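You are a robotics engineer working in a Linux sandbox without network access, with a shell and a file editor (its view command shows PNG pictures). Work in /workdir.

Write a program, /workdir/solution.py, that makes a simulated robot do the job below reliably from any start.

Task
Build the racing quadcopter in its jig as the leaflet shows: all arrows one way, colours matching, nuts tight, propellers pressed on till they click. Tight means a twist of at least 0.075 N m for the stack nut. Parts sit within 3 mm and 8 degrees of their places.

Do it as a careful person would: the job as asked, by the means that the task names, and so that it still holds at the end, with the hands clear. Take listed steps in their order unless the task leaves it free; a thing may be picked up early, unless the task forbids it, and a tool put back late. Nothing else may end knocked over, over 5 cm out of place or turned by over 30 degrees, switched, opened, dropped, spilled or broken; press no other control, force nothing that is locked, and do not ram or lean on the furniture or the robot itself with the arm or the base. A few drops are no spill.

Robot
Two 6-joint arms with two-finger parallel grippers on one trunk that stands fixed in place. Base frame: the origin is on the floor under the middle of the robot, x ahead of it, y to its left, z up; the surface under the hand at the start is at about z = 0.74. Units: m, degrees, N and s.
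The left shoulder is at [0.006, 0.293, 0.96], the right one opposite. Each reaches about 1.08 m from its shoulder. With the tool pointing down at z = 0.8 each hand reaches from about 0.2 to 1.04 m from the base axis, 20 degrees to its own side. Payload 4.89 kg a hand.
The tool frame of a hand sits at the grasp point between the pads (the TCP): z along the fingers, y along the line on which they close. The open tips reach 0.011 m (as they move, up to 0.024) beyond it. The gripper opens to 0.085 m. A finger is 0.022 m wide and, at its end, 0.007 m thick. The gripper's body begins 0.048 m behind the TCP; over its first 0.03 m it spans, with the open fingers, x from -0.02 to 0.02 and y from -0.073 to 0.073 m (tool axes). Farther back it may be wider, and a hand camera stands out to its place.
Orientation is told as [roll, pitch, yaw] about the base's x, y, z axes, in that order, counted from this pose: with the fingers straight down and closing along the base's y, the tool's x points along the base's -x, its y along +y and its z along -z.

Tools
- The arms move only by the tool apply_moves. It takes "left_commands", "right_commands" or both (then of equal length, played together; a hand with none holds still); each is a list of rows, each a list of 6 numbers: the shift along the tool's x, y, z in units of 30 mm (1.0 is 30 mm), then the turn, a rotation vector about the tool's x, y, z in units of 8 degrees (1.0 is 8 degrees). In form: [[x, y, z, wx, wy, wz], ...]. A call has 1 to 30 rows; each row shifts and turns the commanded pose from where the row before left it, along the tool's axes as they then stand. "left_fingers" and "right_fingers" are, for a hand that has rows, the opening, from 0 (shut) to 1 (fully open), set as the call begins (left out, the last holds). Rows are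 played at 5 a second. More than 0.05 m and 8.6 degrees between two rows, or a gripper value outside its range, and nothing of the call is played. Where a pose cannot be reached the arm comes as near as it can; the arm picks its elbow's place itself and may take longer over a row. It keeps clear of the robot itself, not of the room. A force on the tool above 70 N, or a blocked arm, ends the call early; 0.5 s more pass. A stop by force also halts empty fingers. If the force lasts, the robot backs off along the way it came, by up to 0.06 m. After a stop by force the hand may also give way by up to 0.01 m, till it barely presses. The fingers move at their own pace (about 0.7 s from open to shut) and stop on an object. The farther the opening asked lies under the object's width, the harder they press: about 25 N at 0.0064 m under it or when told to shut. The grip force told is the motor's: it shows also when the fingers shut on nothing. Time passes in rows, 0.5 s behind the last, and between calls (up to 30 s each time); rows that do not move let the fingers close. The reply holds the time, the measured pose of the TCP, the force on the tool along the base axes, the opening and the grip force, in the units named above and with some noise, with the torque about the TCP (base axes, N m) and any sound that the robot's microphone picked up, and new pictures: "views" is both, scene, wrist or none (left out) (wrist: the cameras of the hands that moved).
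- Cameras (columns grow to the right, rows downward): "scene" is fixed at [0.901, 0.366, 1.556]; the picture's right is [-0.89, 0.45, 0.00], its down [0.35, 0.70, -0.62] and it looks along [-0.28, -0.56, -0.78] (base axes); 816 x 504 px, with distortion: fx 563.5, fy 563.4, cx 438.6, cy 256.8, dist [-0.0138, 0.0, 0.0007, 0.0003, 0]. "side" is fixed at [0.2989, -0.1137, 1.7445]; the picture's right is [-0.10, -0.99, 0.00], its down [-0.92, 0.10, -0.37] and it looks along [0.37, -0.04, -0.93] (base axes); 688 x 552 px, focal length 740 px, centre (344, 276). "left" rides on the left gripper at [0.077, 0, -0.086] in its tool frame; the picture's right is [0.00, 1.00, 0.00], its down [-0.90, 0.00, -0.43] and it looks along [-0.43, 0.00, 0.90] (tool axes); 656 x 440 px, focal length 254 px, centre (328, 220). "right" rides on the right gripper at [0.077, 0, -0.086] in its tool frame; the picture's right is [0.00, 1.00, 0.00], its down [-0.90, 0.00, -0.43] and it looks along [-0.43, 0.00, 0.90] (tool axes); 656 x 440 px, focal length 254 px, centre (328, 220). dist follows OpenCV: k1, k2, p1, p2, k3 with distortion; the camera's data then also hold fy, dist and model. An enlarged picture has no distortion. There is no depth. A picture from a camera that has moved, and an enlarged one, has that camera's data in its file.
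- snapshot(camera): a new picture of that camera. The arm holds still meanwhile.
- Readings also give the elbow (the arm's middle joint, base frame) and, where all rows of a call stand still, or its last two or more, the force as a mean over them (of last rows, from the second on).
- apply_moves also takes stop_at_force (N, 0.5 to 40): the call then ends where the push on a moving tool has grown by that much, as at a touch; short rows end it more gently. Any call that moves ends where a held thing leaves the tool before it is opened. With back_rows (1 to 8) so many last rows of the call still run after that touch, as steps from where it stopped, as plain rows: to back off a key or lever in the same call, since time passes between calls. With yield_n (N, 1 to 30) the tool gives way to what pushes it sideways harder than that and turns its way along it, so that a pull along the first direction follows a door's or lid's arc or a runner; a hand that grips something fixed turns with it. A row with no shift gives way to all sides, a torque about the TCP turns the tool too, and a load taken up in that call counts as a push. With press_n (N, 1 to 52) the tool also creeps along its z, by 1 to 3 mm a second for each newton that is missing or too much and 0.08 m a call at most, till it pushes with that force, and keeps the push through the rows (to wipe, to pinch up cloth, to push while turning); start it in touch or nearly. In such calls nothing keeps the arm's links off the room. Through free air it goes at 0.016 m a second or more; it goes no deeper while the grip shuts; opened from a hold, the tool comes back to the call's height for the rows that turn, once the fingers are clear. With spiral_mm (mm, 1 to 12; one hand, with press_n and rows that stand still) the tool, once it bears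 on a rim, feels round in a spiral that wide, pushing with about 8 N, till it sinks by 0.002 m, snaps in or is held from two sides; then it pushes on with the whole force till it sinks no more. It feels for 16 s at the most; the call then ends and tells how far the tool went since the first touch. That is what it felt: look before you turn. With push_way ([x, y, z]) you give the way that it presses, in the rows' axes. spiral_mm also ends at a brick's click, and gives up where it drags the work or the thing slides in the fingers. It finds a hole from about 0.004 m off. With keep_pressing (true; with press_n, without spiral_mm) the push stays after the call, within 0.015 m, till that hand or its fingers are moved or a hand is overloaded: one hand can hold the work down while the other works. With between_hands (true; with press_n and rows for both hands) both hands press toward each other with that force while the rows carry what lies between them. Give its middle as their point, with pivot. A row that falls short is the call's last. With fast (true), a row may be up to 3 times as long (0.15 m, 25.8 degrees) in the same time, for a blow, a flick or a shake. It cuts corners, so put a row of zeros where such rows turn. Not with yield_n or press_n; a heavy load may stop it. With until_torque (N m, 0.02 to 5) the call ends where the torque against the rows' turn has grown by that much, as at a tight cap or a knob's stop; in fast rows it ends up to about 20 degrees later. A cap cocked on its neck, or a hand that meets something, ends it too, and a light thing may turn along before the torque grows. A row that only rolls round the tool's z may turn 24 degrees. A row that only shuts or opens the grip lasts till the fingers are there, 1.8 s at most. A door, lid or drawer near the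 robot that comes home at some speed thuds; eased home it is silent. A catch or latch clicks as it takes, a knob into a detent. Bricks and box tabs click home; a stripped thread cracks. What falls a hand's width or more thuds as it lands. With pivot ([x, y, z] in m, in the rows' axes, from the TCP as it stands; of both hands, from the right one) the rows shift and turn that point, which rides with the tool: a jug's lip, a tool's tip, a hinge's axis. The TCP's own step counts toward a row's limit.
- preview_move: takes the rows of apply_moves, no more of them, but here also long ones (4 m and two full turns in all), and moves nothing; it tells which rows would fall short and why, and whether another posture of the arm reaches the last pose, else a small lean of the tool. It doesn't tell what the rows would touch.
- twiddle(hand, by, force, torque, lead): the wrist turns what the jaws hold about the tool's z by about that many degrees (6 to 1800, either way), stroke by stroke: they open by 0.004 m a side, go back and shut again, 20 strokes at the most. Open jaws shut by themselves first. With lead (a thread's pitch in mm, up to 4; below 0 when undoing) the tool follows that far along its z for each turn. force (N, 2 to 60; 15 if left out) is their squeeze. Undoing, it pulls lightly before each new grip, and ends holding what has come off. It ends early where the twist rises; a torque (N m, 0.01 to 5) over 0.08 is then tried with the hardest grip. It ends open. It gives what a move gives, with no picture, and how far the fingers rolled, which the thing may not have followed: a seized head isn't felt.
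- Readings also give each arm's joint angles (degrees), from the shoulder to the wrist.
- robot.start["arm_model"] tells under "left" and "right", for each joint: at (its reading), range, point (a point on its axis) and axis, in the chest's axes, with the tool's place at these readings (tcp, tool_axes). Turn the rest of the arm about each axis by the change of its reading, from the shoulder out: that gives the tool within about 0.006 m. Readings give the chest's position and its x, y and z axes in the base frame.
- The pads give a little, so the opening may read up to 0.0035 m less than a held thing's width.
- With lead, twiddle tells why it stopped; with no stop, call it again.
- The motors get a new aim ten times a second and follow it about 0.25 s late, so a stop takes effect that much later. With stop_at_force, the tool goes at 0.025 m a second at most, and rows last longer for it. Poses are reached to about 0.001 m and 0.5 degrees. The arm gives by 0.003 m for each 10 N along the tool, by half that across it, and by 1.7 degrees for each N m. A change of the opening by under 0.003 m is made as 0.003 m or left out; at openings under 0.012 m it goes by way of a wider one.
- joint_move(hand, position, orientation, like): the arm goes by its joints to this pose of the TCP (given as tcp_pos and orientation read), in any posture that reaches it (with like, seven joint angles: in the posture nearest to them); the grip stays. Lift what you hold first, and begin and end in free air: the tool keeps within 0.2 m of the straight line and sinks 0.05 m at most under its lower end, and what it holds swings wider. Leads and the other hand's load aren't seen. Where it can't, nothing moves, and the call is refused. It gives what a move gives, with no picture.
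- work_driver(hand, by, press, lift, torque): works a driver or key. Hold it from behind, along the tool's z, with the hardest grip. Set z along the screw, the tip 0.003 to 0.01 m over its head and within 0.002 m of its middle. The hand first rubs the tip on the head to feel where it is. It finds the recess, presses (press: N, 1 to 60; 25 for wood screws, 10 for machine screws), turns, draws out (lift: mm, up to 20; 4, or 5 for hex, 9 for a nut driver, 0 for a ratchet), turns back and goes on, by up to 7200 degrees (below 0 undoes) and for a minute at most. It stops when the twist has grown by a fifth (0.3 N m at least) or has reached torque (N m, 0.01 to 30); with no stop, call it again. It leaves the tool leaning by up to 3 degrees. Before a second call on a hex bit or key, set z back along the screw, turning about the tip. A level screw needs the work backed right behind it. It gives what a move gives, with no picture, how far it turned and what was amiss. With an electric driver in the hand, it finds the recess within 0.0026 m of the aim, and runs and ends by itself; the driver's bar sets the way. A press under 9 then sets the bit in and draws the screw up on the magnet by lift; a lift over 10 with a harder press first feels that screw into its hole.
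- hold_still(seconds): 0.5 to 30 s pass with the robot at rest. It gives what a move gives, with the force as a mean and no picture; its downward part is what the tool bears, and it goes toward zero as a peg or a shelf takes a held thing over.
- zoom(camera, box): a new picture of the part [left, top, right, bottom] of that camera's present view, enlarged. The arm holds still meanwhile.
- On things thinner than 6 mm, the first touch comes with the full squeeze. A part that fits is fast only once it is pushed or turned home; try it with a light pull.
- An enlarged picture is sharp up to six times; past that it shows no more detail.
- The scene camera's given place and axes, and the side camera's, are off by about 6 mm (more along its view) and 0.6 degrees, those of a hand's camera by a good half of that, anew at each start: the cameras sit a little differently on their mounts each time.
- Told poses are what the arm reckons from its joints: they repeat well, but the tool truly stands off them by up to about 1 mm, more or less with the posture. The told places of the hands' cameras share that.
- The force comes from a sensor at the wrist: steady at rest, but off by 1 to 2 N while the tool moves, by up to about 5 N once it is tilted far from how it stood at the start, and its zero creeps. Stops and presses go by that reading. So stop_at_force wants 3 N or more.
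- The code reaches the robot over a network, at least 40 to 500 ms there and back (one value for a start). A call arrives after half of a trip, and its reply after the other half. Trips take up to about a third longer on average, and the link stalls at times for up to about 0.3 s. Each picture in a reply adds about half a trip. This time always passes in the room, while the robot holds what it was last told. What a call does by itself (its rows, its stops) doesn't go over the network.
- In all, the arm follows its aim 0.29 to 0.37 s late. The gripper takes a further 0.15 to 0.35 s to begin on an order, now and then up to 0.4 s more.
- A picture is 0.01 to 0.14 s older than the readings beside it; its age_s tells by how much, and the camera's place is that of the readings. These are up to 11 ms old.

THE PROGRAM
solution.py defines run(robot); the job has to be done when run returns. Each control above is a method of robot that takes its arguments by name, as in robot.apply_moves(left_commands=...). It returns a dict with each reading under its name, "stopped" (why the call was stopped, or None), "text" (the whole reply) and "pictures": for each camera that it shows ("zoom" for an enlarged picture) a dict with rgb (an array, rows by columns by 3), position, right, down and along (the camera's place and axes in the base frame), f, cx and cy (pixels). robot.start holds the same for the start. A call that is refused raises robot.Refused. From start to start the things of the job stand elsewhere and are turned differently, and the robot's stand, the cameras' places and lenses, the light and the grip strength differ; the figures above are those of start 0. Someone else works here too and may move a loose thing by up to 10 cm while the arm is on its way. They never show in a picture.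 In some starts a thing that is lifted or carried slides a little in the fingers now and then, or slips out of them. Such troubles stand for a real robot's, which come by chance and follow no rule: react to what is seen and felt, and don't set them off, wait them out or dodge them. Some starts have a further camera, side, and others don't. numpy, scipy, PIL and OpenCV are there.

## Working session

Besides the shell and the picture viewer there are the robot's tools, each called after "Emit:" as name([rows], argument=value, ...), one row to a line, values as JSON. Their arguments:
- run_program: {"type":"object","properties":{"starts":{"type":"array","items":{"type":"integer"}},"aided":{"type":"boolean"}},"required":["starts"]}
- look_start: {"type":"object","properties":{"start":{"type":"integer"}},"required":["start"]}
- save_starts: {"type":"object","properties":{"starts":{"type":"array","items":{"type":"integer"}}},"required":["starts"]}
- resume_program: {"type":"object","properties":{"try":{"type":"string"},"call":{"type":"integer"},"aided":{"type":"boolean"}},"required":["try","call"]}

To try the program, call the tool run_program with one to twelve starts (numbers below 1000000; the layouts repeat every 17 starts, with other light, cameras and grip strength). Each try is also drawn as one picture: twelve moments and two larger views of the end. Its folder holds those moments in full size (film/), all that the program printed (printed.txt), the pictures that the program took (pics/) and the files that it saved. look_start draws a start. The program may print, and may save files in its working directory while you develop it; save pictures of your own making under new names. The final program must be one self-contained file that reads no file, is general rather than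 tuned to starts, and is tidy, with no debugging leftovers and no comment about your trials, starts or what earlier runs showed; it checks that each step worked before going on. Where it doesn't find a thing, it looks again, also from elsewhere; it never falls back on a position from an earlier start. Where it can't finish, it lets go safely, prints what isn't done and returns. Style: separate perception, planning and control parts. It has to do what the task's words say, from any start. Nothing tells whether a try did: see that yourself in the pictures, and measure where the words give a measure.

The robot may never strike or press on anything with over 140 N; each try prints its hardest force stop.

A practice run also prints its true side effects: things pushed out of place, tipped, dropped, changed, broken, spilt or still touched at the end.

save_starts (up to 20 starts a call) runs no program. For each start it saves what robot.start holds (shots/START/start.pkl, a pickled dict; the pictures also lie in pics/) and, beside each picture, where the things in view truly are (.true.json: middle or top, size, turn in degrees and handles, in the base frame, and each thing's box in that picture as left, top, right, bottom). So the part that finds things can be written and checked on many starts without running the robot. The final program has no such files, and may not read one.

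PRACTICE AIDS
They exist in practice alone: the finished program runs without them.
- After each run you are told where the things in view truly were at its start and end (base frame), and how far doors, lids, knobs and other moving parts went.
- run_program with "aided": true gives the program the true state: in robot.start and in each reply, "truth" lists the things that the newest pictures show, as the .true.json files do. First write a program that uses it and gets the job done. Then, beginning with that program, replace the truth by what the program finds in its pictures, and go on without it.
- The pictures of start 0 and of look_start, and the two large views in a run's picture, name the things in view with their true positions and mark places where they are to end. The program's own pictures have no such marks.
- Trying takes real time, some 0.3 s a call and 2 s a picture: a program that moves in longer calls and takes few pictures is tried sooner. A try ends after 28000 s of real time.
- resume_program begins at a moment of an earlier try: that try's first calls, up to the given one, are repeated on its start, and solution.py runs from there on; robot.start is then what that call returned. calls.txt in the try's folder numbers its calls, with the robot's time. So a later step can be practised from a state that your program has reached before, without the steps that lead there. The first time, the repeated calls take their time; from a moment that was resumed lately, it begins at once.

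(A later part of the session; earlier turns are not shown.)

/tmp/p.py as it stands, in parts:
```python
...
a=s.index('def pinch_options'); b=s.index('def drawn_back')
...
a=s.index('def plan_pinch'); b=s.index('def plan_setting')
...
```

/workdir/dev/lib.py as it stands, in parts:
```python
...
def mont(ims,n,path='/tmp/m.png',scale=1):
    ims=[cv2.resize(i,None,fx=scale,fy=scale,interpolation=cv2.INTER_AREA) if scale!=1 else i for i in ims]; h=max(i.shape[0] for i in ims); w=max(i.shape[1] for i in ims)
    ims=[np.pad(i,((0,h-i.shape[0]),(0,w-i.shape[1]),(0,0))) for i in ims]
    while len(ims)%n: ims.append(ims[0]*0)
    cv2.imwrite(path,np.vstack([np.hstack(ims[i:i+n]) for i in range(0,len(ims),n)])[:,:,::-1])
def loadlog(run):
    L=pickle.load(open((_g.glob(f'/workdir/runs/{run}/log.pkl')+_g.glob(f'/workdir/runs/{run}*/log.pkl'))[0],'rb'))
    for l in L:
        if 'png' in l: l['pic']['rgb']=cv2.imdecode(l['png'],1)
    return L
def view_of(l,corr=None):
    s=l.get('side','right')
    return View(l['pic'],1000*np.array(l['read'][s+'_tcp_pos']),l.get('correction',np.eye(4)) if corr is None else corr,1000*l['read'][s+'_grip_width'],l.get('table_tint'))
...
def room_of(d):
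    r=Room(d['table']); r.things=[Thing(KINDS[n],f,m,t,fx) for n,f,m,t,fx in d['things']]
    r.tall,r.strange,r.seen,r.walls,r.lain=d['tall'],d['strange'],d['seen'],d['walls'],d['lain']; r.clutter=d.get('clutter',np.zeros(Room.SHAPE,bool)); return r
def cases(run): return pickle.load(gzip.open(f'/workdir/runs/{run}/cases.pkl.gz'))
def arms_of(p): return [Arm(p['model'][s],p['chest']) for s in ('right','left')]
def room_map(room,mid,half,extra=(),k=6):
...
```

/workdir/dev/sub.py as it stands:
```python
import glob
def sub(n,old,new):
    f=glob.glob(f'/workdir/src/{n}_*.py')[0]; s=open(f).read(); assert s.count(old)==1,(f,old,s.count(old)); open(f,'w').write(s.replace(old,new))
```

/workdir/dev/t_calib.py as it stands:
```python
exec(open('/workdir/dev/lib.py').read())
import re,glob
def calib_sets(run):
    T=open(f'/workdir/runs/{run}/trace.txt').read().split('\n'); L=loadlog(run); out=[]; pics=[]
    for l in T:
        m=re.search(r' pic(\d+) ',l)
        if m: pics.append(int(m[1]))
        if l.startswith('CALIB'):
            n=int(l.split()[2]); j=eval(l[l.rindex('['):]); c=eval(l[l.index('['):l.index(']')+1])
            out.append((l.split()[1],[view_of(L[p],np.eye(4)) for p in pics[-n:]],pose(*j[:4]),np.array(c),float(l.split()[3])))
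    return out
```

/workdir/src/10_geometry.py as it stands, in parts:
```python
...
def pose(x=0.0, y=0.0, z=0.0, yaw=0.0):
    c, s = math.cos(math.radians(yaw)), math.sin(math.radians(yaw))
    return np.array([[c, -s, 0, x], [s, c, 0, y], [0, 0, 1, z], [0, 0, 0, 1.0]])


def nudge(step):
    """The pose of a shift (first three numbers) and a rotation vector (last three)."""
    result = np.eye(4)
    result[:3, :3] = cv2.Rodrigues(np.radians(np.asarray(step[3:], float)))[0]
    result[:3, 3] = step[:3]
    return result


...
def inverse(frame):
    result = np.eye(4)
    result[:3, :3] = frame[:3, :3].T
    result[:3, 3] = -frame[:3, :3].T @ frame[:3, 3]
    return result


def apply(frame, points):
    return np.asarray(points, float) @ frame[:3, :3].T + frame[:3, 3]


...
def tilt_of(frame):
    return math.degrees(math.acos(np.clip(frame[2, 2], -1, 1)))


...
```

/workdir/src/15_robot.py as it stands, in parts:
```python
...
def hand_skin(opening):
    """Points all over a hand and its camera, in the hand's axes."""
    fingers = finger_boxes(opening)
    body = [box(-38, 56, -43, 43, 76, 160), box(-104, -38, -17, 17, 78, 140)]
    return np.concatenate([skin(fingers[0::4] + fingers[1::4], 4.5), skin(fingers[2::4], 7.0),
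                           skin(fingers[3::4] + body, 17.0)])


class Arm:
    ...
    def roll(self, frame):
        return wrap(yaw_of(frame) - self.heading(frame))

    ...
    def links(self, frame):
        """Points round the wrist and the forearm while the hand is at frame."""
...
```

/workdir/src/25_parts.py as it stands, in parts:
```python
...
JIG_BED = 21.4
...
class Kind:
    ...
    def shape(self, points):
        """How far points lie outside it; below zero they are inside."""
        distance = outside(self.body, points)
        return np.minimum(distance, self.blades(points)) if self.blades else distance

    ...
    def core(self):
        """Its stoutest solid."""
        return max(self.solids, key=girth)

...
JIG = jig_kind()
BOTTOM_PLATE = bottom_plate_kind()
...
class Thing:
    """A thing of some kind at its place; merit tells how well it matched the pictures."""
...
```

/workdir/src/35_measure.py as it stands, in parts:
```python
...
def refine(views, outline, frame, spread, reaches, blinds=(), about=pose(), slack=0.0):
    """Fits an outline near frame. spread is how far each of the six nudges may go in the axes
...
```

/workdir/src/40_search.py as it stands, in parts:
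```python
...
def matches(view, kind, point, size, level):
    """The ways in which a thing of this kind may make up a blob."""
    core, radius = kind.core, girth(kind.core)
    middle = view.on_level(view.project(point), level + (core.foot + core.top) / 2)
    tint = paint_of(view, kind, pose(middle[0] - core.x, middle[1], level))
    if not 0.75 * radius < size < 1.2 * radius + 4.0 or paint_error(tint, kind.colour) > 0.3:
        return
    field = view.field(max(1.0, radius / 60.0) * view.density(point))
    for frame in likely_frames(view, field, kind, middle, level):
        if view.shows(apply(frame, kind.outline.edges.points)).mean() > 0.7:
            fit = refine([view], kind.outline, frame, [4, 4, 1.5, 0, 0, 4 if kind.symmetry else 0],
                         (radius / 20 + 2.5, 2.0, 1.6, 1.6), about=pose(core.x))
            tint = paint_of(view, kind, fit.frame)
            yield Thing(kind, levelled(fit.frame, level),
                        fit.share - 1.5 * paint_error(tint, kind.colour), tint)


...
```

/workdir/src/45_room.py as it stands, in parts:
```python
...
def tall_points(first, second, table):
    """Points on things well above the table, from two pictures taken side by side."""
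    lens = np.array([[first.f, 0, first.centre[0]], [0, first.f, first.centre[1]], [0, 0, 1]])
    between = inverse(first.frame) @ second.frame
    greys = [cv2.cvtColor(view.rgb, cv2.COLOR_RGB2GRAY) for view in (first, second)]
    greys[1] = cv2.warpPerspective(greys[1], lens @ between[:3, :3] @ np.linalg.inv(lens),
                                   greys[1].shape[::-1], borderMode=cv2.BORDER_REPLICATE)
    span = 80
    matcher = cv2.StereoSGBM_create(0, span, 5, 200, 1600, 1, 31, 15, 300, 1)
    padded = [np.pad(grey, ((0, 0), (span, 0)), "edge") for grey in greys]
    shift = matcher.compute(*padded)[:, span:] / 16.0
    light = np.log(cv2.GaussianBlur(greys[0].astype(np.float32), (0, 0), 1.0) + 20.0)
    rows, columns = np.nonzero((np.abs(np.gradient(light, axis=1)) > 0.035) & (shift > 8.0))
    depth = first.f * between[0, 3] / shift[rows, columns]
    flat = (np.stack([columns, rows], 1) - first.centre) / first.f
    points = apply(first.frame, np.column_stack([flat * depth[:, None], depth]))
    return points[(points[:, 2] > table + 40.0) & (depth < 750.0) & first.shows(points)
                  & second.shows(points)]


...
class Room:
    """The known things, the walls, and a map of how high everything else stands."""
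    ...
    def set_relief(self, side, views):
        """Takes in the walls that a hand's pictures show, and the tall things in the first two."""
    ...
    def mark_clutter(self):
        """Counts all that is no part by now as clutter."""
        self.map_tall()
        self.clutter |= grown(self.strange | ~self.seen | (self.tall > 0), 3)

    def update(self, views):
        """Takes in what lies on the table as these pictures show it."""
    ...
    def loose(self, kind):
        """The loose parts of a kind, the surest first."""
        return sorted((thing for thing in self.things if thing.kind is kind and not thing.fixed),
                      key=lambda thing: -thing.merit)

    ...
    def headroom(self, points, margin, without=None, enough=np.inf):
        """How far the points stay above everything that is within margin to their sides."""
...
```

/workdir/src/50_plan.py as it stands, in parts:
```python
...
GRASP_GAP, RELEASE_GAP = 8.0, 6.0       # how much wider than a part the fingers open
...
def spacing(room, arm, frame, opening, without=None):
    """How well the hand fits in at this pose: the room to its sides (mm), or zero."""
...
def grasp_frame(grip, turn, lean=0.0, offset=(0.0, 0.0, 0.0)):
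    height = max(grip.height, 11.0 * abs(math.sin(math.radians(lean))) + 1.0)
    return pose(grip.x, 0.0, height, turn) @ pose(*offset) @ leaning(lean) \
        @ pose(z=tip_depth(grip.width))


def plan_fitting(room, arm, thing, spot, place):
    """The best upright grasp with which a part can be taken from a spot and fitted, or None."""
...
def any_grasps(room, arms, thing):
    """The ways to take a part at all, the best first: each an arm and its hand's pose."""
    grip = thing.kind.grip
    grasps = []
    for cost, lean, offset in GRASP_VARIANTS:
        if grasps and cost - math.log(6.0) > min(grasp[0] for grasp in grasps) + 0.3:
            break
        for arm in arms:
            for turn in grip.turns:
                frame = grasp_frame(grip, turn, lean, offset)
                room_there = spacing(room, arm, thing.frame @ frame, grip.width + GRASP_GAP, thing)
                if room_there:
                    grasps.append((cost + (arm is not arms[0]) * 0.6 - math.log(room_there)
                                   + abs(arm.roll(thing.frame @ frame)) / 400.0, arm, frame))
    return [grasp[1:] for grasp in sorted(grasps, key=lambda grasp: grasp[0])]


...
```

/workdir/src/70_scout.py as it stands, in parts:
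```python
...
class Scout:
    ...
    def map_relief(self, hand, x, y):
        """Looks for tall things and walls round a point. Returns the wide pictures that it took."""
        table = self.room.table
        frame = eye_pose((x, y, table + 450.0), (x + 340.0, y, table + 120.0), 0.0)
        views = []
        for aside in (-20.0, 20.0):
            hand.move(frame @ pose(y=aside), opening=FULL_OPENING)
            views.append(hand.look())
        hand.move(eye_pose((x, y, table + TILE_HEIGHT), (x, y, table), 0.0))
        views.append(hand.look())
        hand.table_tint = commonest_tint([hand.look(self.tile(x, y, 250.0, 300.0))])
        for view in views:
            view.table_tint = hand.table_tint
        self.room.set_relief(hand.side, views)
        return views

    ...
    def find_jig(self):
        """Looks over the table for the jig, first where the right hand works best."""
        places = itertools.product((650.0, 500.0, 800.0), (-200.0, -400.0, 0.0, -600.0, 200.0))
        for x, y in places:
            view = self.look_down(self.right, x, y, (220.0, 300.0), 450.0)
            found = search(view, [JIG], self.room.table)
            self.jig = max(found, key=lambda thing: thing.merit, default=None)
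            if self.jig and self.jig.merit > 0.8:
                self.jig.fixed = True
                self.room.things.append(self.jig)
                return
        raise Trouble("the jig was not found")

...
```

View /tmp/m.png

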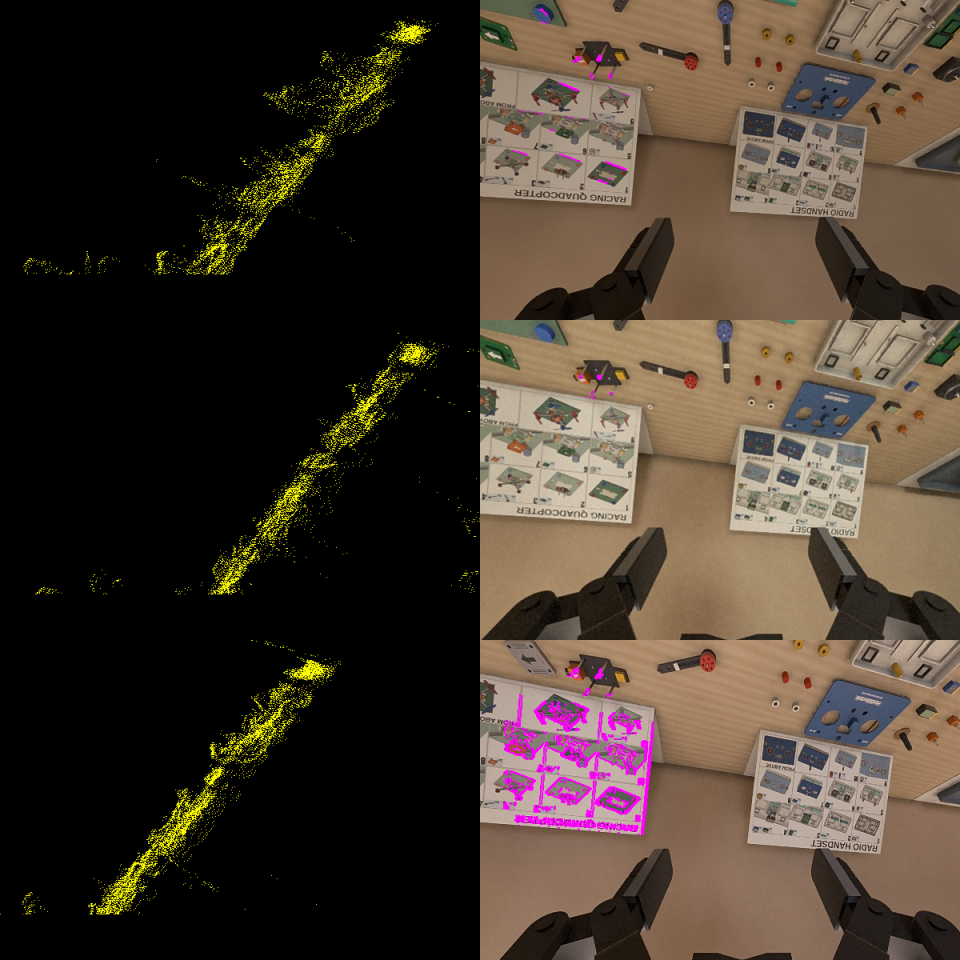

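```bash
cd /workdir; export OMP_NUM_THREADS=1 OPENBLAS_NUM_THREADS=1; cat > /tmp/e.py <<'E'
exec(open('/workdir/dev/sub.py').read())
sub('45','''    rows, columns = np.nonzero((np.abs(np.gradient(light, axis=1)) > 0.035) & (shift > 8.0))
''','''    down, across = (cv2.blur(np.abs(slope), (3, 3)) for slope in np.gradient(light))
    rows, columns = np.nonzero((across > 0.03) & (across > 0.8 * down) & (shift > 8.0))
''')
sub('45','''    """Points on things well above the table, from two pictures taken side by side."""''','''    """Points on things well above the table, from two pictures taken side by side.

    Only edges that run up the picture tell their depth."""''')
sub('40','''            fit = refine([view], kind.outline, frame, [4, 4, 1.5, 0, 0, 4 if kind.symmetry else 0],
                         (radius / 20 + 2.5, 2.0, 1.6, 1.6), about=pose(core.x))''','''            spread = [4, 4, 10 if kind is JIG else 1.5, 0, 0, 4 if kind.symmetry else 0]
            reaches = (radius / 20 + 2.5, radius / 50 + 1.8, 1.6, 1.6)
            fit = refine([view], kind.outline, frame, spread, reaches, about=pose(core.x))''')
sub('70','self.jig.merit > 0.8:','self.jig.merit > 0.7:')
sub('50','''    grip = thing.kind.grip
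    grasps = []''','''    grip, grasps = thing.kind.grip, []
    opening = grip.width + GRASP_GAP''')
sub('50','''                room_there = spacing(room, arm, thing.frame @ frame, grip.width + GRASP_GAP, thing)
                if room_there:''','''                room_there = spacing(room, arm, thing.frame @ frame, opening, thing)
                if room_there and thing.kind.shape(apply(frame, hand_skin(round(opening)))).min() > 0.3:''')
E
python3 /tmp/e.py
cat > dev/t_room.py <<'E'
exec(open('/workdir/dev/t_calib.py').read())
def replay(run):
    T=open(f'/workdir/runs/{run}/trace.txt').read(); L=loadlog(run); S=calib_sets(run)
    if len(S)<2: return None
    J=S[0][2]; room=Room(J[2,3]); room.things.append(Thing(JIG,J,fixed=True)); tiles=[]
    for (side,_,_,c,_) in S:
        k=[i for i,l in enumerate(L) if l.get('side')==side][0]
        part=T[T.index('WALLS '+side):T.index('STOCK')]
        pics=[int(p) for p in re.findall(r' pic(\d+) '+side,part)][:8]
        wide=[view_of(L[k+i],nudge(c)) for i in range(3)]
        for v in wide: v.table_tint=L[pics[0]]['table_tint']
        room.set_relief(side,wide); tiles+=[view_of(L[p]) for p in pics]
    return room,tiles,J
E
cat > /tmp/a.py <<'E'
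exec(open('/workdir/dev/t_room.py').read())
C,P=cases('033_start112'); arms=arms_of(P[0])
import os
out={}
for run in sys.argv[2:]:
    r=replay(run)
    if not r: continue
    room,tiles,J=r; room.update(tiles); room.mark_clutter(); room._reliefs={}
    pickle.dump((dict(things=[(t.kind.name,t.frame,t.merit,t.tint,t.fixed) for t in room.things],tall=room.tall,strange=room.strange,seen=room.seen,clutter=room.clutter,walls=room.walls,lain=room.lain,table=room.table),J),open(f'/tmp/room_{run}.pkl','wb'))
    t=room.loose(BOTTOM_PLATE)[0]; place=J@pose(z=JIG_BED)
    g=plan_fitting(room,arms[0],t,t.frame,place); a=any_grasps(room,arms,t)
    print(run,int(run[9:])%17,'fit',g and spacing(room,arms[0],t.frame@g.frame,29,t),'any',len(a),a and (tilt_of(a[0][1]).__round__(),spacing(room,a[0][0],t.frame@a[0][1],29,t)),'tall cells',(room.tall>0).sum(),flush=True)
E
python3 /tmp/a.py x $(cd runs; ls -d 032*) 027_start44 > /tmp/o1 2>&1 & python3 /tmp/a.py x $(cd runs; ls -d 033* | grep -v 110) > /tmp/o2 2>&1; wait; cat /tmp/o1 /tmp/o2 | cut -c1-150
```

```text
032_start100 15 fit 4.0 any 8 (0, 4.0) tall cells 15789
032_start101 16 fit 6.0 any 4 (0, 6.0) tall cells 15835
032_start102 0 fit 6.0 any 2 (0, 6.0) tall cells 15582
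032_start103 1 fit 1.2 any 20 (10, 4.0) tall cells 16016
032_start104 2 fit 4.0 any 8 (0, 4.0) tall cells 16891
032_start105 3 fit 6.0 any 8 (0, 6.0) tall cells 15552
032_start106 4 fit 6.0 any 4 (0, 6.0) tall cells 16765
032_start107 5 fit 6.0 any 2 (0, 6.0) tall cells 15849
027_start44 10 fit 6.0 any 6 (0, 6.0) tall cells 16774
033_start100 15 fit 6.0 any 2 (0, 6.0) tall cells 17225
033_start108 6 fit 6.0 any 4 (0, 6.0) tall cells 15513
033_start109 7 fit 6.0 any 2 (0, 6.0) tall cells 16913
033_start111 9 fit 6.0 any 6 (0, 6.0) tall cells 16167
033_start112 10 fit 6.0 any 6 (0, 6.0) tall cells 16092
033_start113 11 fit 6.0 any 4 (0, 6.0) tall cells 17524
033_start114 12 fit 6.0 any 2 (0, 6.0) tall cells 16775
033_start115 13 fit None any 0 [] tall cells 15738
033_start116 14 fit 6.0 any 2 (0, 6.0) tall cells 15261
033_start117 15 fit 6.0 any 2 (0, 6.0) tall cells 15746
033_start118 16 fit 6.0 any 4 (0, 6.0) tall cells 15440
```

```bash
cd /workdir; export OMP_NUM_THREADS=1 OPENBLAS_NUM_THREADS=1; cat > /tmp/a.py <<'E'
exec(open('/workdir/dev/t_room.py').read())
C,P=cases('033_start112'); arms=arms_of(P[0]); ims=[]
for run in ('033_start115','032_start103'):
    d,J=pickle.load(open(f'/tmp/room_{run}.pkl','rb')); room=room_of(d); t=room.loose(BOTTOM_PLATE)[0]; g=t.kind.grip
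    for turn in g.turns:
      for lean in (0,10,-10):
        F=t.frame@grasp_frame(g,turn,lean); sk=apply(F,hand_skin(29)); lk=arms[0].links(F); bare=copy.copy(room); bare.things=[]
        flat=copy.copy(room); flat.tall=room.tall*0; flat._heights={}
        print(run,turn,lean,'roll',round(arms[0].roll(F)),'map',[round(bare.headroom(p,1.2),1) for p in (sk,lk)],'things',round(flat.headroom(sk,1.2,t),1),'self',round(t.kind.shape(apply(inverse(t.frame),sk)).min(),1))
    F=t.frame@grasp_frame(g,0); sk=apply(F,hand_skin(29))
    ims.append(room_map(room,t.frame[:3,3],150,[(sk[sk[:,2]<850],(255,0,0))],k=5))
mont(ims,2)
E
python3 /tmp/a.py; grep -h "SHIFT bottom\|DRAG bottom" runs/02[0-9]*/trace.txt runs/03[01]*/trace.txt | cut -c1-130 | head
```

```text
033_start115 0 0 roll -109 map [-21.6, 145.5] things 9.5 self 2.9
033_start115 0 10 roll -105 map [-23.4, 142.7] things 7.6 self 3.9
033_start115 0 -10 roll -112 map [1.6, 142.7] things 7.6 self -0.4
033_start115 180 0 roll 71 map [-21.6, 145.5] things 9.5 self 2.9
033_start115 180 10 roll 68 map [1.6, 142.7] things 7.6 self -0.4
033_start115 180 -10 roll 75 map [-23.4, 142.7] things 7.6 self 3.9
032_start103 0 0 roll -105 map [9.5, 145.5] things 9.5 self 2.9
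032_start103 0 10 roll -102 map [7.6, 142.7] things 7.6 self 3.9
032_start103 0 -10 roll -108 map [7.6, 142.7] things 7.6 self -0.4
032_start103 180 0 roll 75 map [9.5, 145.5] things 9.5 self 2.9
032_start103 180 10 roll 72 map [7.6, 142.7] things 7.6 self -0.4
032_start103 180 -10 roll 78 map [7.6, 142.7] things 7.6 self 3.9
SHIFT bottom plate right [847.89, -107.94, 739.47, -100.78, 0.0, 0.0] [39.0, -2.5, 34.98, 180.0, 0.0, 0.0] [853.3, -63.69, 739.47,
SHIFT bottom plate right [813.27, -55.86, 739.57, -89.39, 0.0, 0.0] [20.76, 0.0, 30.2, 180.0, -0.0, -30.0] [809.59, -27.0, 739.57,
SHIFT bottom plate right [822.5, -193.98, 739.77, -96.78, 0.0, 0.0] [34.75, 0.0, 33.11, 180.0, -0.0, -10.0] [832.61, -153.27, 739.
```

View /tmp/m.png

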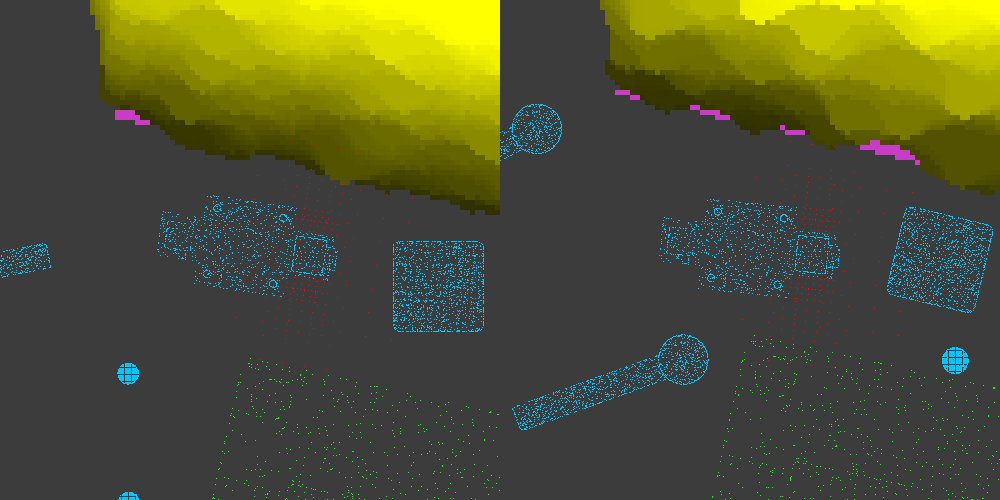

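```bash
cd /workdir; wc -l src/*.py; cat src/45_room.py
```

```text
    16 src/00_head.py
    71 src/10_geometry.py
   128 src/15_robot.py
    94 src/20_outline.py
   339 src/25_parts.py
   156 src/30_edges.py
    51 src/35_measure.py
   148 src/40_search.py
   250 src/45_room.py
   235 src/47_stray.py
   173 src/50_plan.py
   167 src/55_plan_stray.py
   153 src/60_hand.py
   157 src/70_scout.py
   149 src/75_rescue.py
   388 src/80_build.py
  2675 total
# ======================================================================================
# Perception: the room, with its tall things, its walls and what lies on the table
# ======================================================================================

def tall_points(first, second, table):
    """Points on things well above the table, from two pictures taken side by side.

    Only edges that run up the picture tell their depth."""
    lens = np.array([[first.f, 0, first.centre[0]], [0, first.f, first.centre[1]], [0, 0, 1]])
    between = inverse(first.frame) @ second.frame
    greys = [cv2.cvtColor(view.rgb, cv2.COLOR_RGB2GRAY) for view in (first, second)]
    greys[1] = cv2.warpPerspective(greys[1], lens @ between[:3, :3] @ np.linalg.inv(lens),
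                                   greys[1].shape[::-1], borderMode=cv2.BORDER_REPLICATE)
    span = 80
    matcher = cv2.StereoSGBM_create(0, span, 5, 200, 1600, 1, 31, 15, 300, 1)
    padded = [np.pad(grey, ((0, 0), (span, 0)), "edge") for grey in greys]
    shift = matcher.compute(*padded)[:, span:] / 16.0
    light = np.log(cv2.GaussianBlur(greys[0].astype(np.float32), (0, 0), 1.0) + 20.0)
    down, across = (cv2.blur(np.abs(slope), (3, 3)) for slope in np.gradient(light))
    rows, columns = np.nonzero((across > 0.03) & (across > 0.8 * down) & (shift > 8.0))
    depth = first.f * between[0, 3] / shift[rows, columns]
    flat = (np.stack([columns, rows], 1) - first.centre) / first.f
    points = apply(first.frame, np.column_stack([flat * depth[:, None], depth]))
    return points[(points[:, 2] > table + 40.0) & (depth < 750.0) & first.shows(points)
                  & second.shows(points)]


def table_edges(view, table):
    """The long lines where the bare table steps into shade: each an outward normal and offset."""
    light = np.log(view.blurred(0.7).mean(-1) + 10.0)
    slope = np.dstack(np.gradient(light)[::-1])
    sharp = cv2.Canny(*(np.int16(1000 * slope[..., axis]) for axis in (0, 1)), 35, 60,
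                      L2gradient=True) > 0
    pixels, darker = np.argwhere(sharp)[:, ::-1], -unit(slope[sharp])
    inside = np.clip(np.round(pixels - 6 * darker), 0, PICTURE_SIZE - 1).astype(int)
    eye = view.frame[:2, 3]
    points = view.on_level(pixels, table)
    outward = (darker * (pixels - view.project([*eye, table]))).sum(1) > 0
    sharp[sharp] = keep = bare_table(view)[inside[:, 1], inside[:, 0]] & outward \
        & view.shows(points) & (np.linalg.norm(points[:, :2] - eye, axis=1) < 1200.0)
    lines = cv2.HoughLines(sharp.astype(np.uint8), 1.5, math.radians(0.25), 80)
    edges = []
    for rho, theta in [] if lines is None else lines[:30, 0]:
        across = np.array([math.cos(theta), math.sin(theta)])
        on_line = (np.abs(pixels @ across - rho) < 1.5) & (np.abs(darker @ across) > 0.9)
        chosen = points[keep & on_line, :2]
        if len(chosen) > 80:
            along, normal = np.linalg.svd(chosen - chosen.mean(0), full_matrices=False)[2]
            normal = normal * np.sign((chosen.mean(0) - eye) @ normal)
            if 10.0 * len(np.unique(chosen @ along // 10.0)) > 300.0:
                edges.append((normal, float(chosen.mean(0) @ normal)))
    return edges


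def disc(radius):
    size = 2 * round(radius / Room.CELL) + 1
    return cv2.getStructuringElement(cv2.MORPH_ELLIPSE, (size, size))


def grown(mask, margin):
    return cv2.dilate(mask.astype(np.uint8), disc(margin)) > 0


def shrunk(mask, margin):
    return cv2.erode(mask.astype(np.uint8), disc(margin)) > 0


def large_patches(mask, area):
    _, labels, sizes, _ = cv2.connectedComponentsWithStats(mask.astype(np.uint8))
    return (labels > 0) & (sizes[labels, cv2.CC_STAT_AREA] * Room.CELL ** 2 > area)


class Room:
    """The known things, the walls, and a map of how high everything else stands."""

    CELL = 3.0
    CORNER, SHAPE = np.array([0.0, -1200.0]), (500, 700)
    STRANGE_HEIGHT = 40.0       # what is allowed for things that are no parts and not tall

    def __init__(self, table):
        self.table = table
        self.things, self.walls, self.lain = [], [], []
        self.tall = np.zeros(self.SHAPE, np.float32)
        self.seen, self.strange, self.clutter = np.zeros((3, *self.SHAPE), bool)
        self.places = self.CORNER + self.CELL * np.dstack(np.indices(self.SHAPE))
        self._reliefs, self._heights = {}, {}

    def cells(self, points):
        index = np.round((points[..., :2] - self.CORNER) / self.CELL).astype(int)
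        index = np.clip(index, 0, np.array(self.SHAPE) - 1)
        return index[..., 0], index[..., 1]

    def under(self, points):
        """Which cells lie under the points."""
        mask = np.zeros(self.SHAPE, bool)
        mask[self.cells(points)] = True
        return mask

    def set_relief(self, side, views):
        """Takes in the walls that a hand's pictures show, and the tall things in the first two."""
        points = tall_points(*views[:2], self.table)
        points = points[large_patches(grown(self.under(points), 6), 5000.0)[self.cells(points)]]
        edges = [edge for view in views for edge in table_edges(view, self.table)]
        walls = [(normal, offset) for normal, offset in edges if offset > 0
                 and np.sum(points[:, :2] @ normal > offset + 20.0) <= 0.02 * len(points)]
        self._reliefs[side] = points, walls
        self.walls = [wall for _, walls in self._reliefs.values() for wall in walls]
        self.map_tall()

    def map_tall(self):
        """Maps the tall things, but for low points where only the table or a part is seen to be."""
        points = np.concatenate([points for points, _ in self._reliefs.values()])
        unexplained = (self.strange | ~self.seen)[self.cells(points)]
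        points = points[unexplained | (points[:, 2] > self.table + 90.0)]
        relief = np.zeros(self.SHAPE, np.float32)
        np.maximum.at(relief, self.cells(points), points[:, 2] - self.table)
        self.tall = cv2.dilate(cv2.morphologyEx(relief, cv2.MORPH_CLOSE, disc(30)), disc(9))
        self._heights = {}

    def mark_clutter(self):
        """Counts all that is no part by now as clutter."""
        self.map_tall()
        self.clutter |= grown(self.strange | ~self.seen | (self.tall > 0), 3)

    def update(self, views):
        """Takes in what lies on the table as these pictures show it."""
        found = [thing for view in views for thing in search(view, PARTS, self.table)
                 if thing.merit > SURE_MERIT or not self.clutter[self.cells(thing.middle)]]
        self.things = [thing for thing in self.things if thing.fixed
                       or not any(view.shows(thing.extent(4.0)).all() for view in views)]
        for thing in sorted(found, key=lambda thing: -thing.merit):
            if not any(old.covers(thing.middle) or thing.covers(old.middle) for old in self.things):
                self.things.append(thing)
                self.lain.append(thing.middle)
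        self.map_strange(views)

    def map_strange(self, views):
        """Marks where the pictures show neither the bare table nor a known thing."""
        points = np.dstack([self.places, np.full(self.SHAPE, self.table)])
        shown, explained = np.zeros((2, *self.SHAPE), bool)
        for view in views:
            pixels = view.project(points)
            inside = ((pixels > 0) & (pixels < PICTURE_SIZE - 1)).all(-1)
            inside[inside] = view.shows(points[inside])
            columns, rows = np.round(pixels[inside]).astype(int).T
            known = bare_table(view) | silhouettes(view, self.things, 4.0)
            explained[inside] |= known[rows, columns]
            shown |= inside
        self.strange[shown] = large_patches(shown & ~explained, 50.0)[shown]
        self.seen |= shown
        self._heights = {}

    def loose(self, kind):
        """The loose parts of a kind, the surest first."""
        return sorted((thing for thing in self.things if thing.kind is kind and not thing.fixed),
                      key=lambda thing: -thing.merit)

    def cover(self, thing, margin):
        """Which cells lie under a thing that lies anyhow, or within margin of that."""
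        return grown(self.under(apply(thing.frame, thing.kind.surface.points)), margin)

    def dismiss(self, thing):
        """Counts what was taken for a part as something foreign, to be left alone."""
        self.things.remove(thing)
        self.strange |= self.cover(thing, 3.0)
        self.clutter |= self.cover(thing, 6.0)
        self._heights = {}

    def explain(self, thing):
        """Clears the strange patches that a part accounts for."""
        self.strange &= self.clutter | ~self.cover(thing, 24.0)
        self._heights = {}

    def odd_places(self, near):
        """The middles of the strange patches that were not there at first, the nearest first.

        Those beside clutter come later, as they may be that clutter seen from elsewhere."""
        new = np.uint8(self.strange & ~self.clutter)
        _, _, sizes, middles = cv2.connectedComponentsWithStats(new)
        places = self.CORNER + self.CELL * middles[1:][sizes[1:, cv2.CC_STAT_AREA] > 5, ::-1]
        doubt = 200.0 * grown(self.clutter, 9)
        return sorted((place for place in places if self.wall_gap(place[None]) > 0.0),
                      key=lambda place: math.dist(place, near[:2]) + doubt[self.cells(place)])

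    def blinds(self, without=None):
        """The boxes of the fixed things, which hide what lies behind them."""
        return [blind for thing in self.things if thing.fixed and thing is not without
                for blind in blinds_of(thing.kind, thing.frame)]

    def among_things(self):
        """Which cells lie between places where things were seen, and so are surely on the table."""
        mask = np.zeros(self.SHAPE, np.uint8)
        rows, columns = self.cells(np.array(self.lain))
        hull = cv2.convexHull(np.int32(np.stack([columns, rows], 1)))
        return cv2.fillConvexPoly(mask, hull, 1) > 0

    def together_with(self, things):
        """The room as it would be with these things in it as well."""
        room = copy.copy(self)
        room.things = self.things + things
        return room

    def without_loose(self):
        """The room less the loose parts, which a finger may at need push aside."""
        room = copy.copy(self)
        room.things = [thing for thing in self.things if thing.fixed]
        room.strange = shrunk(self.strange & self.clutter, 3)
        room.tall, room._heights = cv2.erode(self.tall, disc(9)), {}
        return room

    def heights(self, margin):
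        if margin not in self._heights:
            heights = np.maximum(self.tall, self.strange * np.float32(self.STRANGE_HEIGHT))
            self._heights[margin] = cv2.dilate(heights, disc(margin))
        return self._heights[margin]

    def headroom(self, points, margin, without=None, enough=np.inf):
        """How far the points stay above everything that is within margin to their sides."""
        over_map = points[:, 2] - self.table - self.heights(margin)[self.cells(points)]
        least = over_map.min(initial=enough)
        low = points[points[:, 2] < self.table + 90.0 + least]
        for thing in self.things:
            if thing is not without:
                local = (low - thing.frame[:3, 3]) @ thing.frame[:3, :3]
                near = (np.abs(local[:, :2]) < thing.kind.bounds[:2] + margin).all(1)
                local = local[near & (local[:, 2] < thing.kind.bounds[2] + least)]
                for solid in thing.kind.solids if len(local) else ():
                    over = local[beside(solid, local) < margin, 2]
                    least = min(least, over.min(initial=np.inf) - solid.top)
        return float(least)

    def clearance(self, points):
        """How far each of the points lies outside all that stands on the table."""
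        heights = self.heights(0.0)[self.cells(points)]
        return np.min([np.where(heights > 0.0, points[:, 2] - self.table - heights, np.inf),
                       *(outside(thing.kind.solids, apply(inverse(thing.frame), points))
                         for thing in self.things)], axis=0)

    def overhang(self, points):
        """How far the points reach in under the things; below zero they all lie in the open."""
        least = np.inf
        for thing in self.things:
            local = apply(inverse(thing.frame), points)
            for solid in thing.kind.solids:
                least = beside(solid, local[local[:, 2] < solid.foot - 0.5]).min(initial=least)
        return -least

    def wall_gap(self, points):
        return min((offset - (points[:, :2] @ normal).max() for normal, offset in self.walls),
                   default=np.inf)
```

```bash
cd /workdir; cat src/50_plan.py
```

```text
# ======================================================================================
# Planning: the leaflet's steps, and where a hand looks, grasps and travels
# ======================================================================================

GRASP_GAP, RELEASE_GAP = 8.0, 6.0       # how much wider than a part the fingers open
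WALL_GAP = 20.0
TRAVEL_MARGIN, TRAVEL_HEIGHT = 9.0, 36.0
FREE_VIEW = 9.0                         # the angle from the fingers' way that they hide least
# Ways to take a part that lies awkwardly: how poor each is, the hand's lean, and its offset.
GRASP_VARIANTS = sorted(
    (abs(lean) / 20.0 + np.abs(offset) @ [0.08, 0.3, 0.2], lean, offset)
    for lean in (0, 10, -10, 20, -20, 30, -30, 40, -40)
    for offset in ((0, 0, 0), (6, 0, 0), (-6, 0, 0), (0, 2.5, 1.5), (0, -2.5, 1.5), (0, 0, 3)))

# A part's place, in the axes of the thing that carries it (an index into the seats, or None for
# the jig). Its underside has to come down from the height entry to get there.
Seat = namedtuple("Seat", "kind carrier frame entry")
# The hand's pose in a part's axes, and the turn about the upright at which the part is put down.
Grasp = namedtuple("Grasp", "frame turn")
# The arm that moves a loose part, its hand's pose in the part's axes, and the part's new pose.
Shift = namedtuple("Shift", "arm frame spot")


def leaflet_seats():
    """Every part's seat, in the order of the leaflet's steps."""
    def on_screws(kind, x, y, z, yaw=0.0):
        return Seat(kind, 0, pose(x, y, z, yaw), SCREW_TOP - z)

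    arms = [("red", 45), ("blue", -45), ("red", -135), ("blue", 135)]
    crosswise = [SCREWS[index] for index in (0, 2, 1, 3)]
    return [Seat(BOTTOM_PLATE, None, pose(z=JIG_BED), 6.0),
            *(on_screws(MOTOR_ARM[colour], 0, 0, 2.9, yaw) for colour, yaw in arms),
            on_screws(SPEED_CONTROLLER, 0, 0, 8.2),
            *(on_screws(SLEEVE, x, y, 16.5) for x, y in SCREWS),
            on_screws(FLIGHT_CONTROLLER, 0, 0, 28.7),
            on_screws(TOP_PLATE, 0, 0, 30.8),
            *(on_screws(NUT, x, y, 46.1) for x, y in crosswise),
            *(Seat(PROPELLER[colour], 1 + index, pose(MOTOR_AT, 0, MOTOR_TOP + 1.2, 90),
                   SHAFT_TOP - MOTOR_TOP - 1.2) for index, (colour, _) in enumerate(arms))]


def finished_model(seats, jig):
    """All parts as they will stand when the job is done."""
    things = []
    for seat in seats:
        carrier = jig if seat.carrier is None else things[seat.carrier]
        things.append(Thing(seat.kind, carrier.frame @ seat.frame, fixed=True))
    return things


def body_points(arm, frame, opening):
    return np.concatenate([apply(frame, hand_skin(round(opening))), arm.links(frame)])


def spacing(room, arm, frame, opening, without=None):
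    """How well the hand fits in at this pose: the room to its sides (mm), or zero."""
    if not arm.reaches(frame, 12.0):
        return 0.0
    points = body_points(arm, frame, opening)
    if room.wall_gap(points) < WALL_GAP:
        return 0.0
    margins = itertools.takewhile(lambda margin: room.headroom(points, margin, without, 1.0) > 0.3,
                                  (1.2, 2.5, 4.0, 6.0))
    return max(margins, default=0.0)


def route(room, arm, start, goal, points):
    """Poses from start to goal that lift the points, in the hand's axes, over what is between."""
    frames = [start, *arm.path(start, goal, 30.0)]
    lowest = []
    for frame in frames:
        body = np.concatenate([apply(frame, points), arm.links(frame)])
        lowest.append(frame[2, 3] + max(TRAVEL_MARGIN - room.headroom(body, TRAVEL_MARGIN),
                                        room.table + TRAVEL_HEIGHT - body[:, 2].min()))
    return [raised(frame, max(0.0, max(lowest[max(index - 1, 0):index + 2]) - frame[2, 3]))
            for index, frame in enumerate(frames)]


def eye_pose(eye, target, yaw):
    """The hand's pose with its camera at eye and the target in the free part of its picture."""
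    ahead, _, down = apply(inverse(pose(*eye, yaw)), target)
    lean = FREE_VIEW - math.degrees(math.atan2(ahead, -down))
    return pose(*eye, yaw) @ leaning(lean) @ pose(*-CAMERA[:3, 3])


def is_open(room, arm, frame):
    """Whether the arm reaches this pose and has plenty of room there."""
    points = body_points(arm, frame, FULL_OPENING)
    return arm.reaches(frame, 12.0) and room.wall_gap(points) > 2 * WALL_GAP \
        and room.headroom(points, 24.0) > 24.0


def viewpoint(room, arm, target, offset):
    """A pose with the camera looking at the target from as near the offset as there is room for."""
    eye = np.add(target, offset)
    home = np.array([520.0, 0.6 * arm.base[1], room.table + 450.0])
    frames = (eye_pose(eye + share * (home - eye), target, 0.0) for share in np.linspace(0, 1, 21))
    return next((frame for frame in frames if is_open(room, arm, frame)),
                eye_pose(home, target, 0.0))


def grasp_frame(grip, turn, lean=0.0, offset=(0.0, 0.0, 0.0)):
    height = max(grip.height, 11.0 * abs(math.sin(math.radians(lean))) + 1.0)
    return pose(grip.x, 0.0, height, turn) @ pose(*offset) @ leaning(lean) \
        @ pose(z=tip_depth(grip.width))


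def plan_fitting(room, arm, thing, spot, place):
    """The best upright grasp with which a part can be taken from a spot and fitted, or None."""
    grip, symmetry = thing.kind.grip, thing.kind.symmetry
    takes, puts = {}, {}
    for turn in grip.turns:
        take, put = spot @ grasp_frame(grip, turn), place @ grasp_frame(grip, turn)
        view_distance = apart(put @ CAMERA, place)
        if view_distance < 135.0:
            takes[turn] = (spacing(room, arm, take, grip.width + GRASP_GAP, thing), arm.roll(take))
            puts[turn] = (spacing(room, arm, put, grip.width + RELEASE_GAP, thing), arm.roll(put),
                          view_distance)
    options = [(math.log(takes[a][0] * puts[b][0]) - puts[b][2] / 150.0
                - (abs(takes[a][1] - puts[b][1]) + abs(puts[b][1])) / 600.0, a, b)
               for a in takes for b in puts
               if takes[a][0] and puts[b][0] and (not symmetry or (a - b) % symmetry == 0)]
    if not options:
        return None
    _, a, b = max(options)
    return Grasp(grasp_frame(grip, a), b - a)


def open_places(room, arm, near):
    """Places on the bare table within the arm's easy reach, the nearest to a point first."""
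    clear = shrunk(room.seen & ~room.strange, 45) & room.among_things()
    places = room.places[::6, ::6][clear[::6, ::6]]
    for x, y in sorted(places, key=lambda place: np.hypot(*(place - near[:2]))):
        upright = pose(x, y, room.table + 30.0)
        if arm.spare(upright) > 30.0 and room.wall_gap(arm.links(upright)) > 2 * WALL_GAP:
            yield x, y


def free_spots(room, arm, thing):
    """Poses on the table at which a part would have room all round."""
    for x, y in open_places(room, arm, thing.middle):
        for turn in (0, 45, -45, 90, -90) if thing.kind.symmetry else (0,):
            spot = pose(x, y, room.table, yaw_of(thing.frame) + turn) @ pose(-thing.kind.grip.x)
            if room.headroom(apply(spot, thing.kind.surface.points[:300]), 22.0, thing) > -0.5:
                yield spot


def any_grasps(room, arms, thing):
    """The ways to take a part at all, the best first: each an arm and its hand's pose."""
    grip, grasps = thing.kind.grip, []
    opening = grip.width + GRASP_GAP
    for cost, lean, offset in GRASP_VARIANTS:
        if grasps and cost - math.log(6.0) > min(grasp[0] for grasp in grasps) + 0.3:
            break
        for arm in arms:
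            for turn in grip.turns:
                frame = grasp_frame(grip, turn, lean, offset)
                room_there = spacing(room, arm, thing.frame @ frame, opening, thing)
                if room_there and thing.kind.shape(apply(frame, hand_skin(round(opening)))).min() > 0.3:
                    grasps.append((cost + (arm is not arms[0]) * 0.6 - math.log(room_there)
                                   + abs(arm.roll(thing.frame @ frame)) / 400.0, arm, frame))
    return [grasp[1:] for grasp in sorted(grasps, key=lambda grasp: grasp[0])]


def plan_shift(room, fitter, thing, grasps, place):
    """How to move a part, by one of the grasps, to a spot from which the fitter can fit it."""
    opening = thing.kind.grip.width + GRASP_GAP
    for spot in free_spots(room, fitter, thing) if grasps else ():
        if plan_fitting(room, fitter, thing, spot, place):
            for arm, frame in grasps[:6]:
                if spacing(room, arm, spot @ frame, opening, thing) >= 4.0:
                    return Shift(arm, frame, spot)
    return None
```

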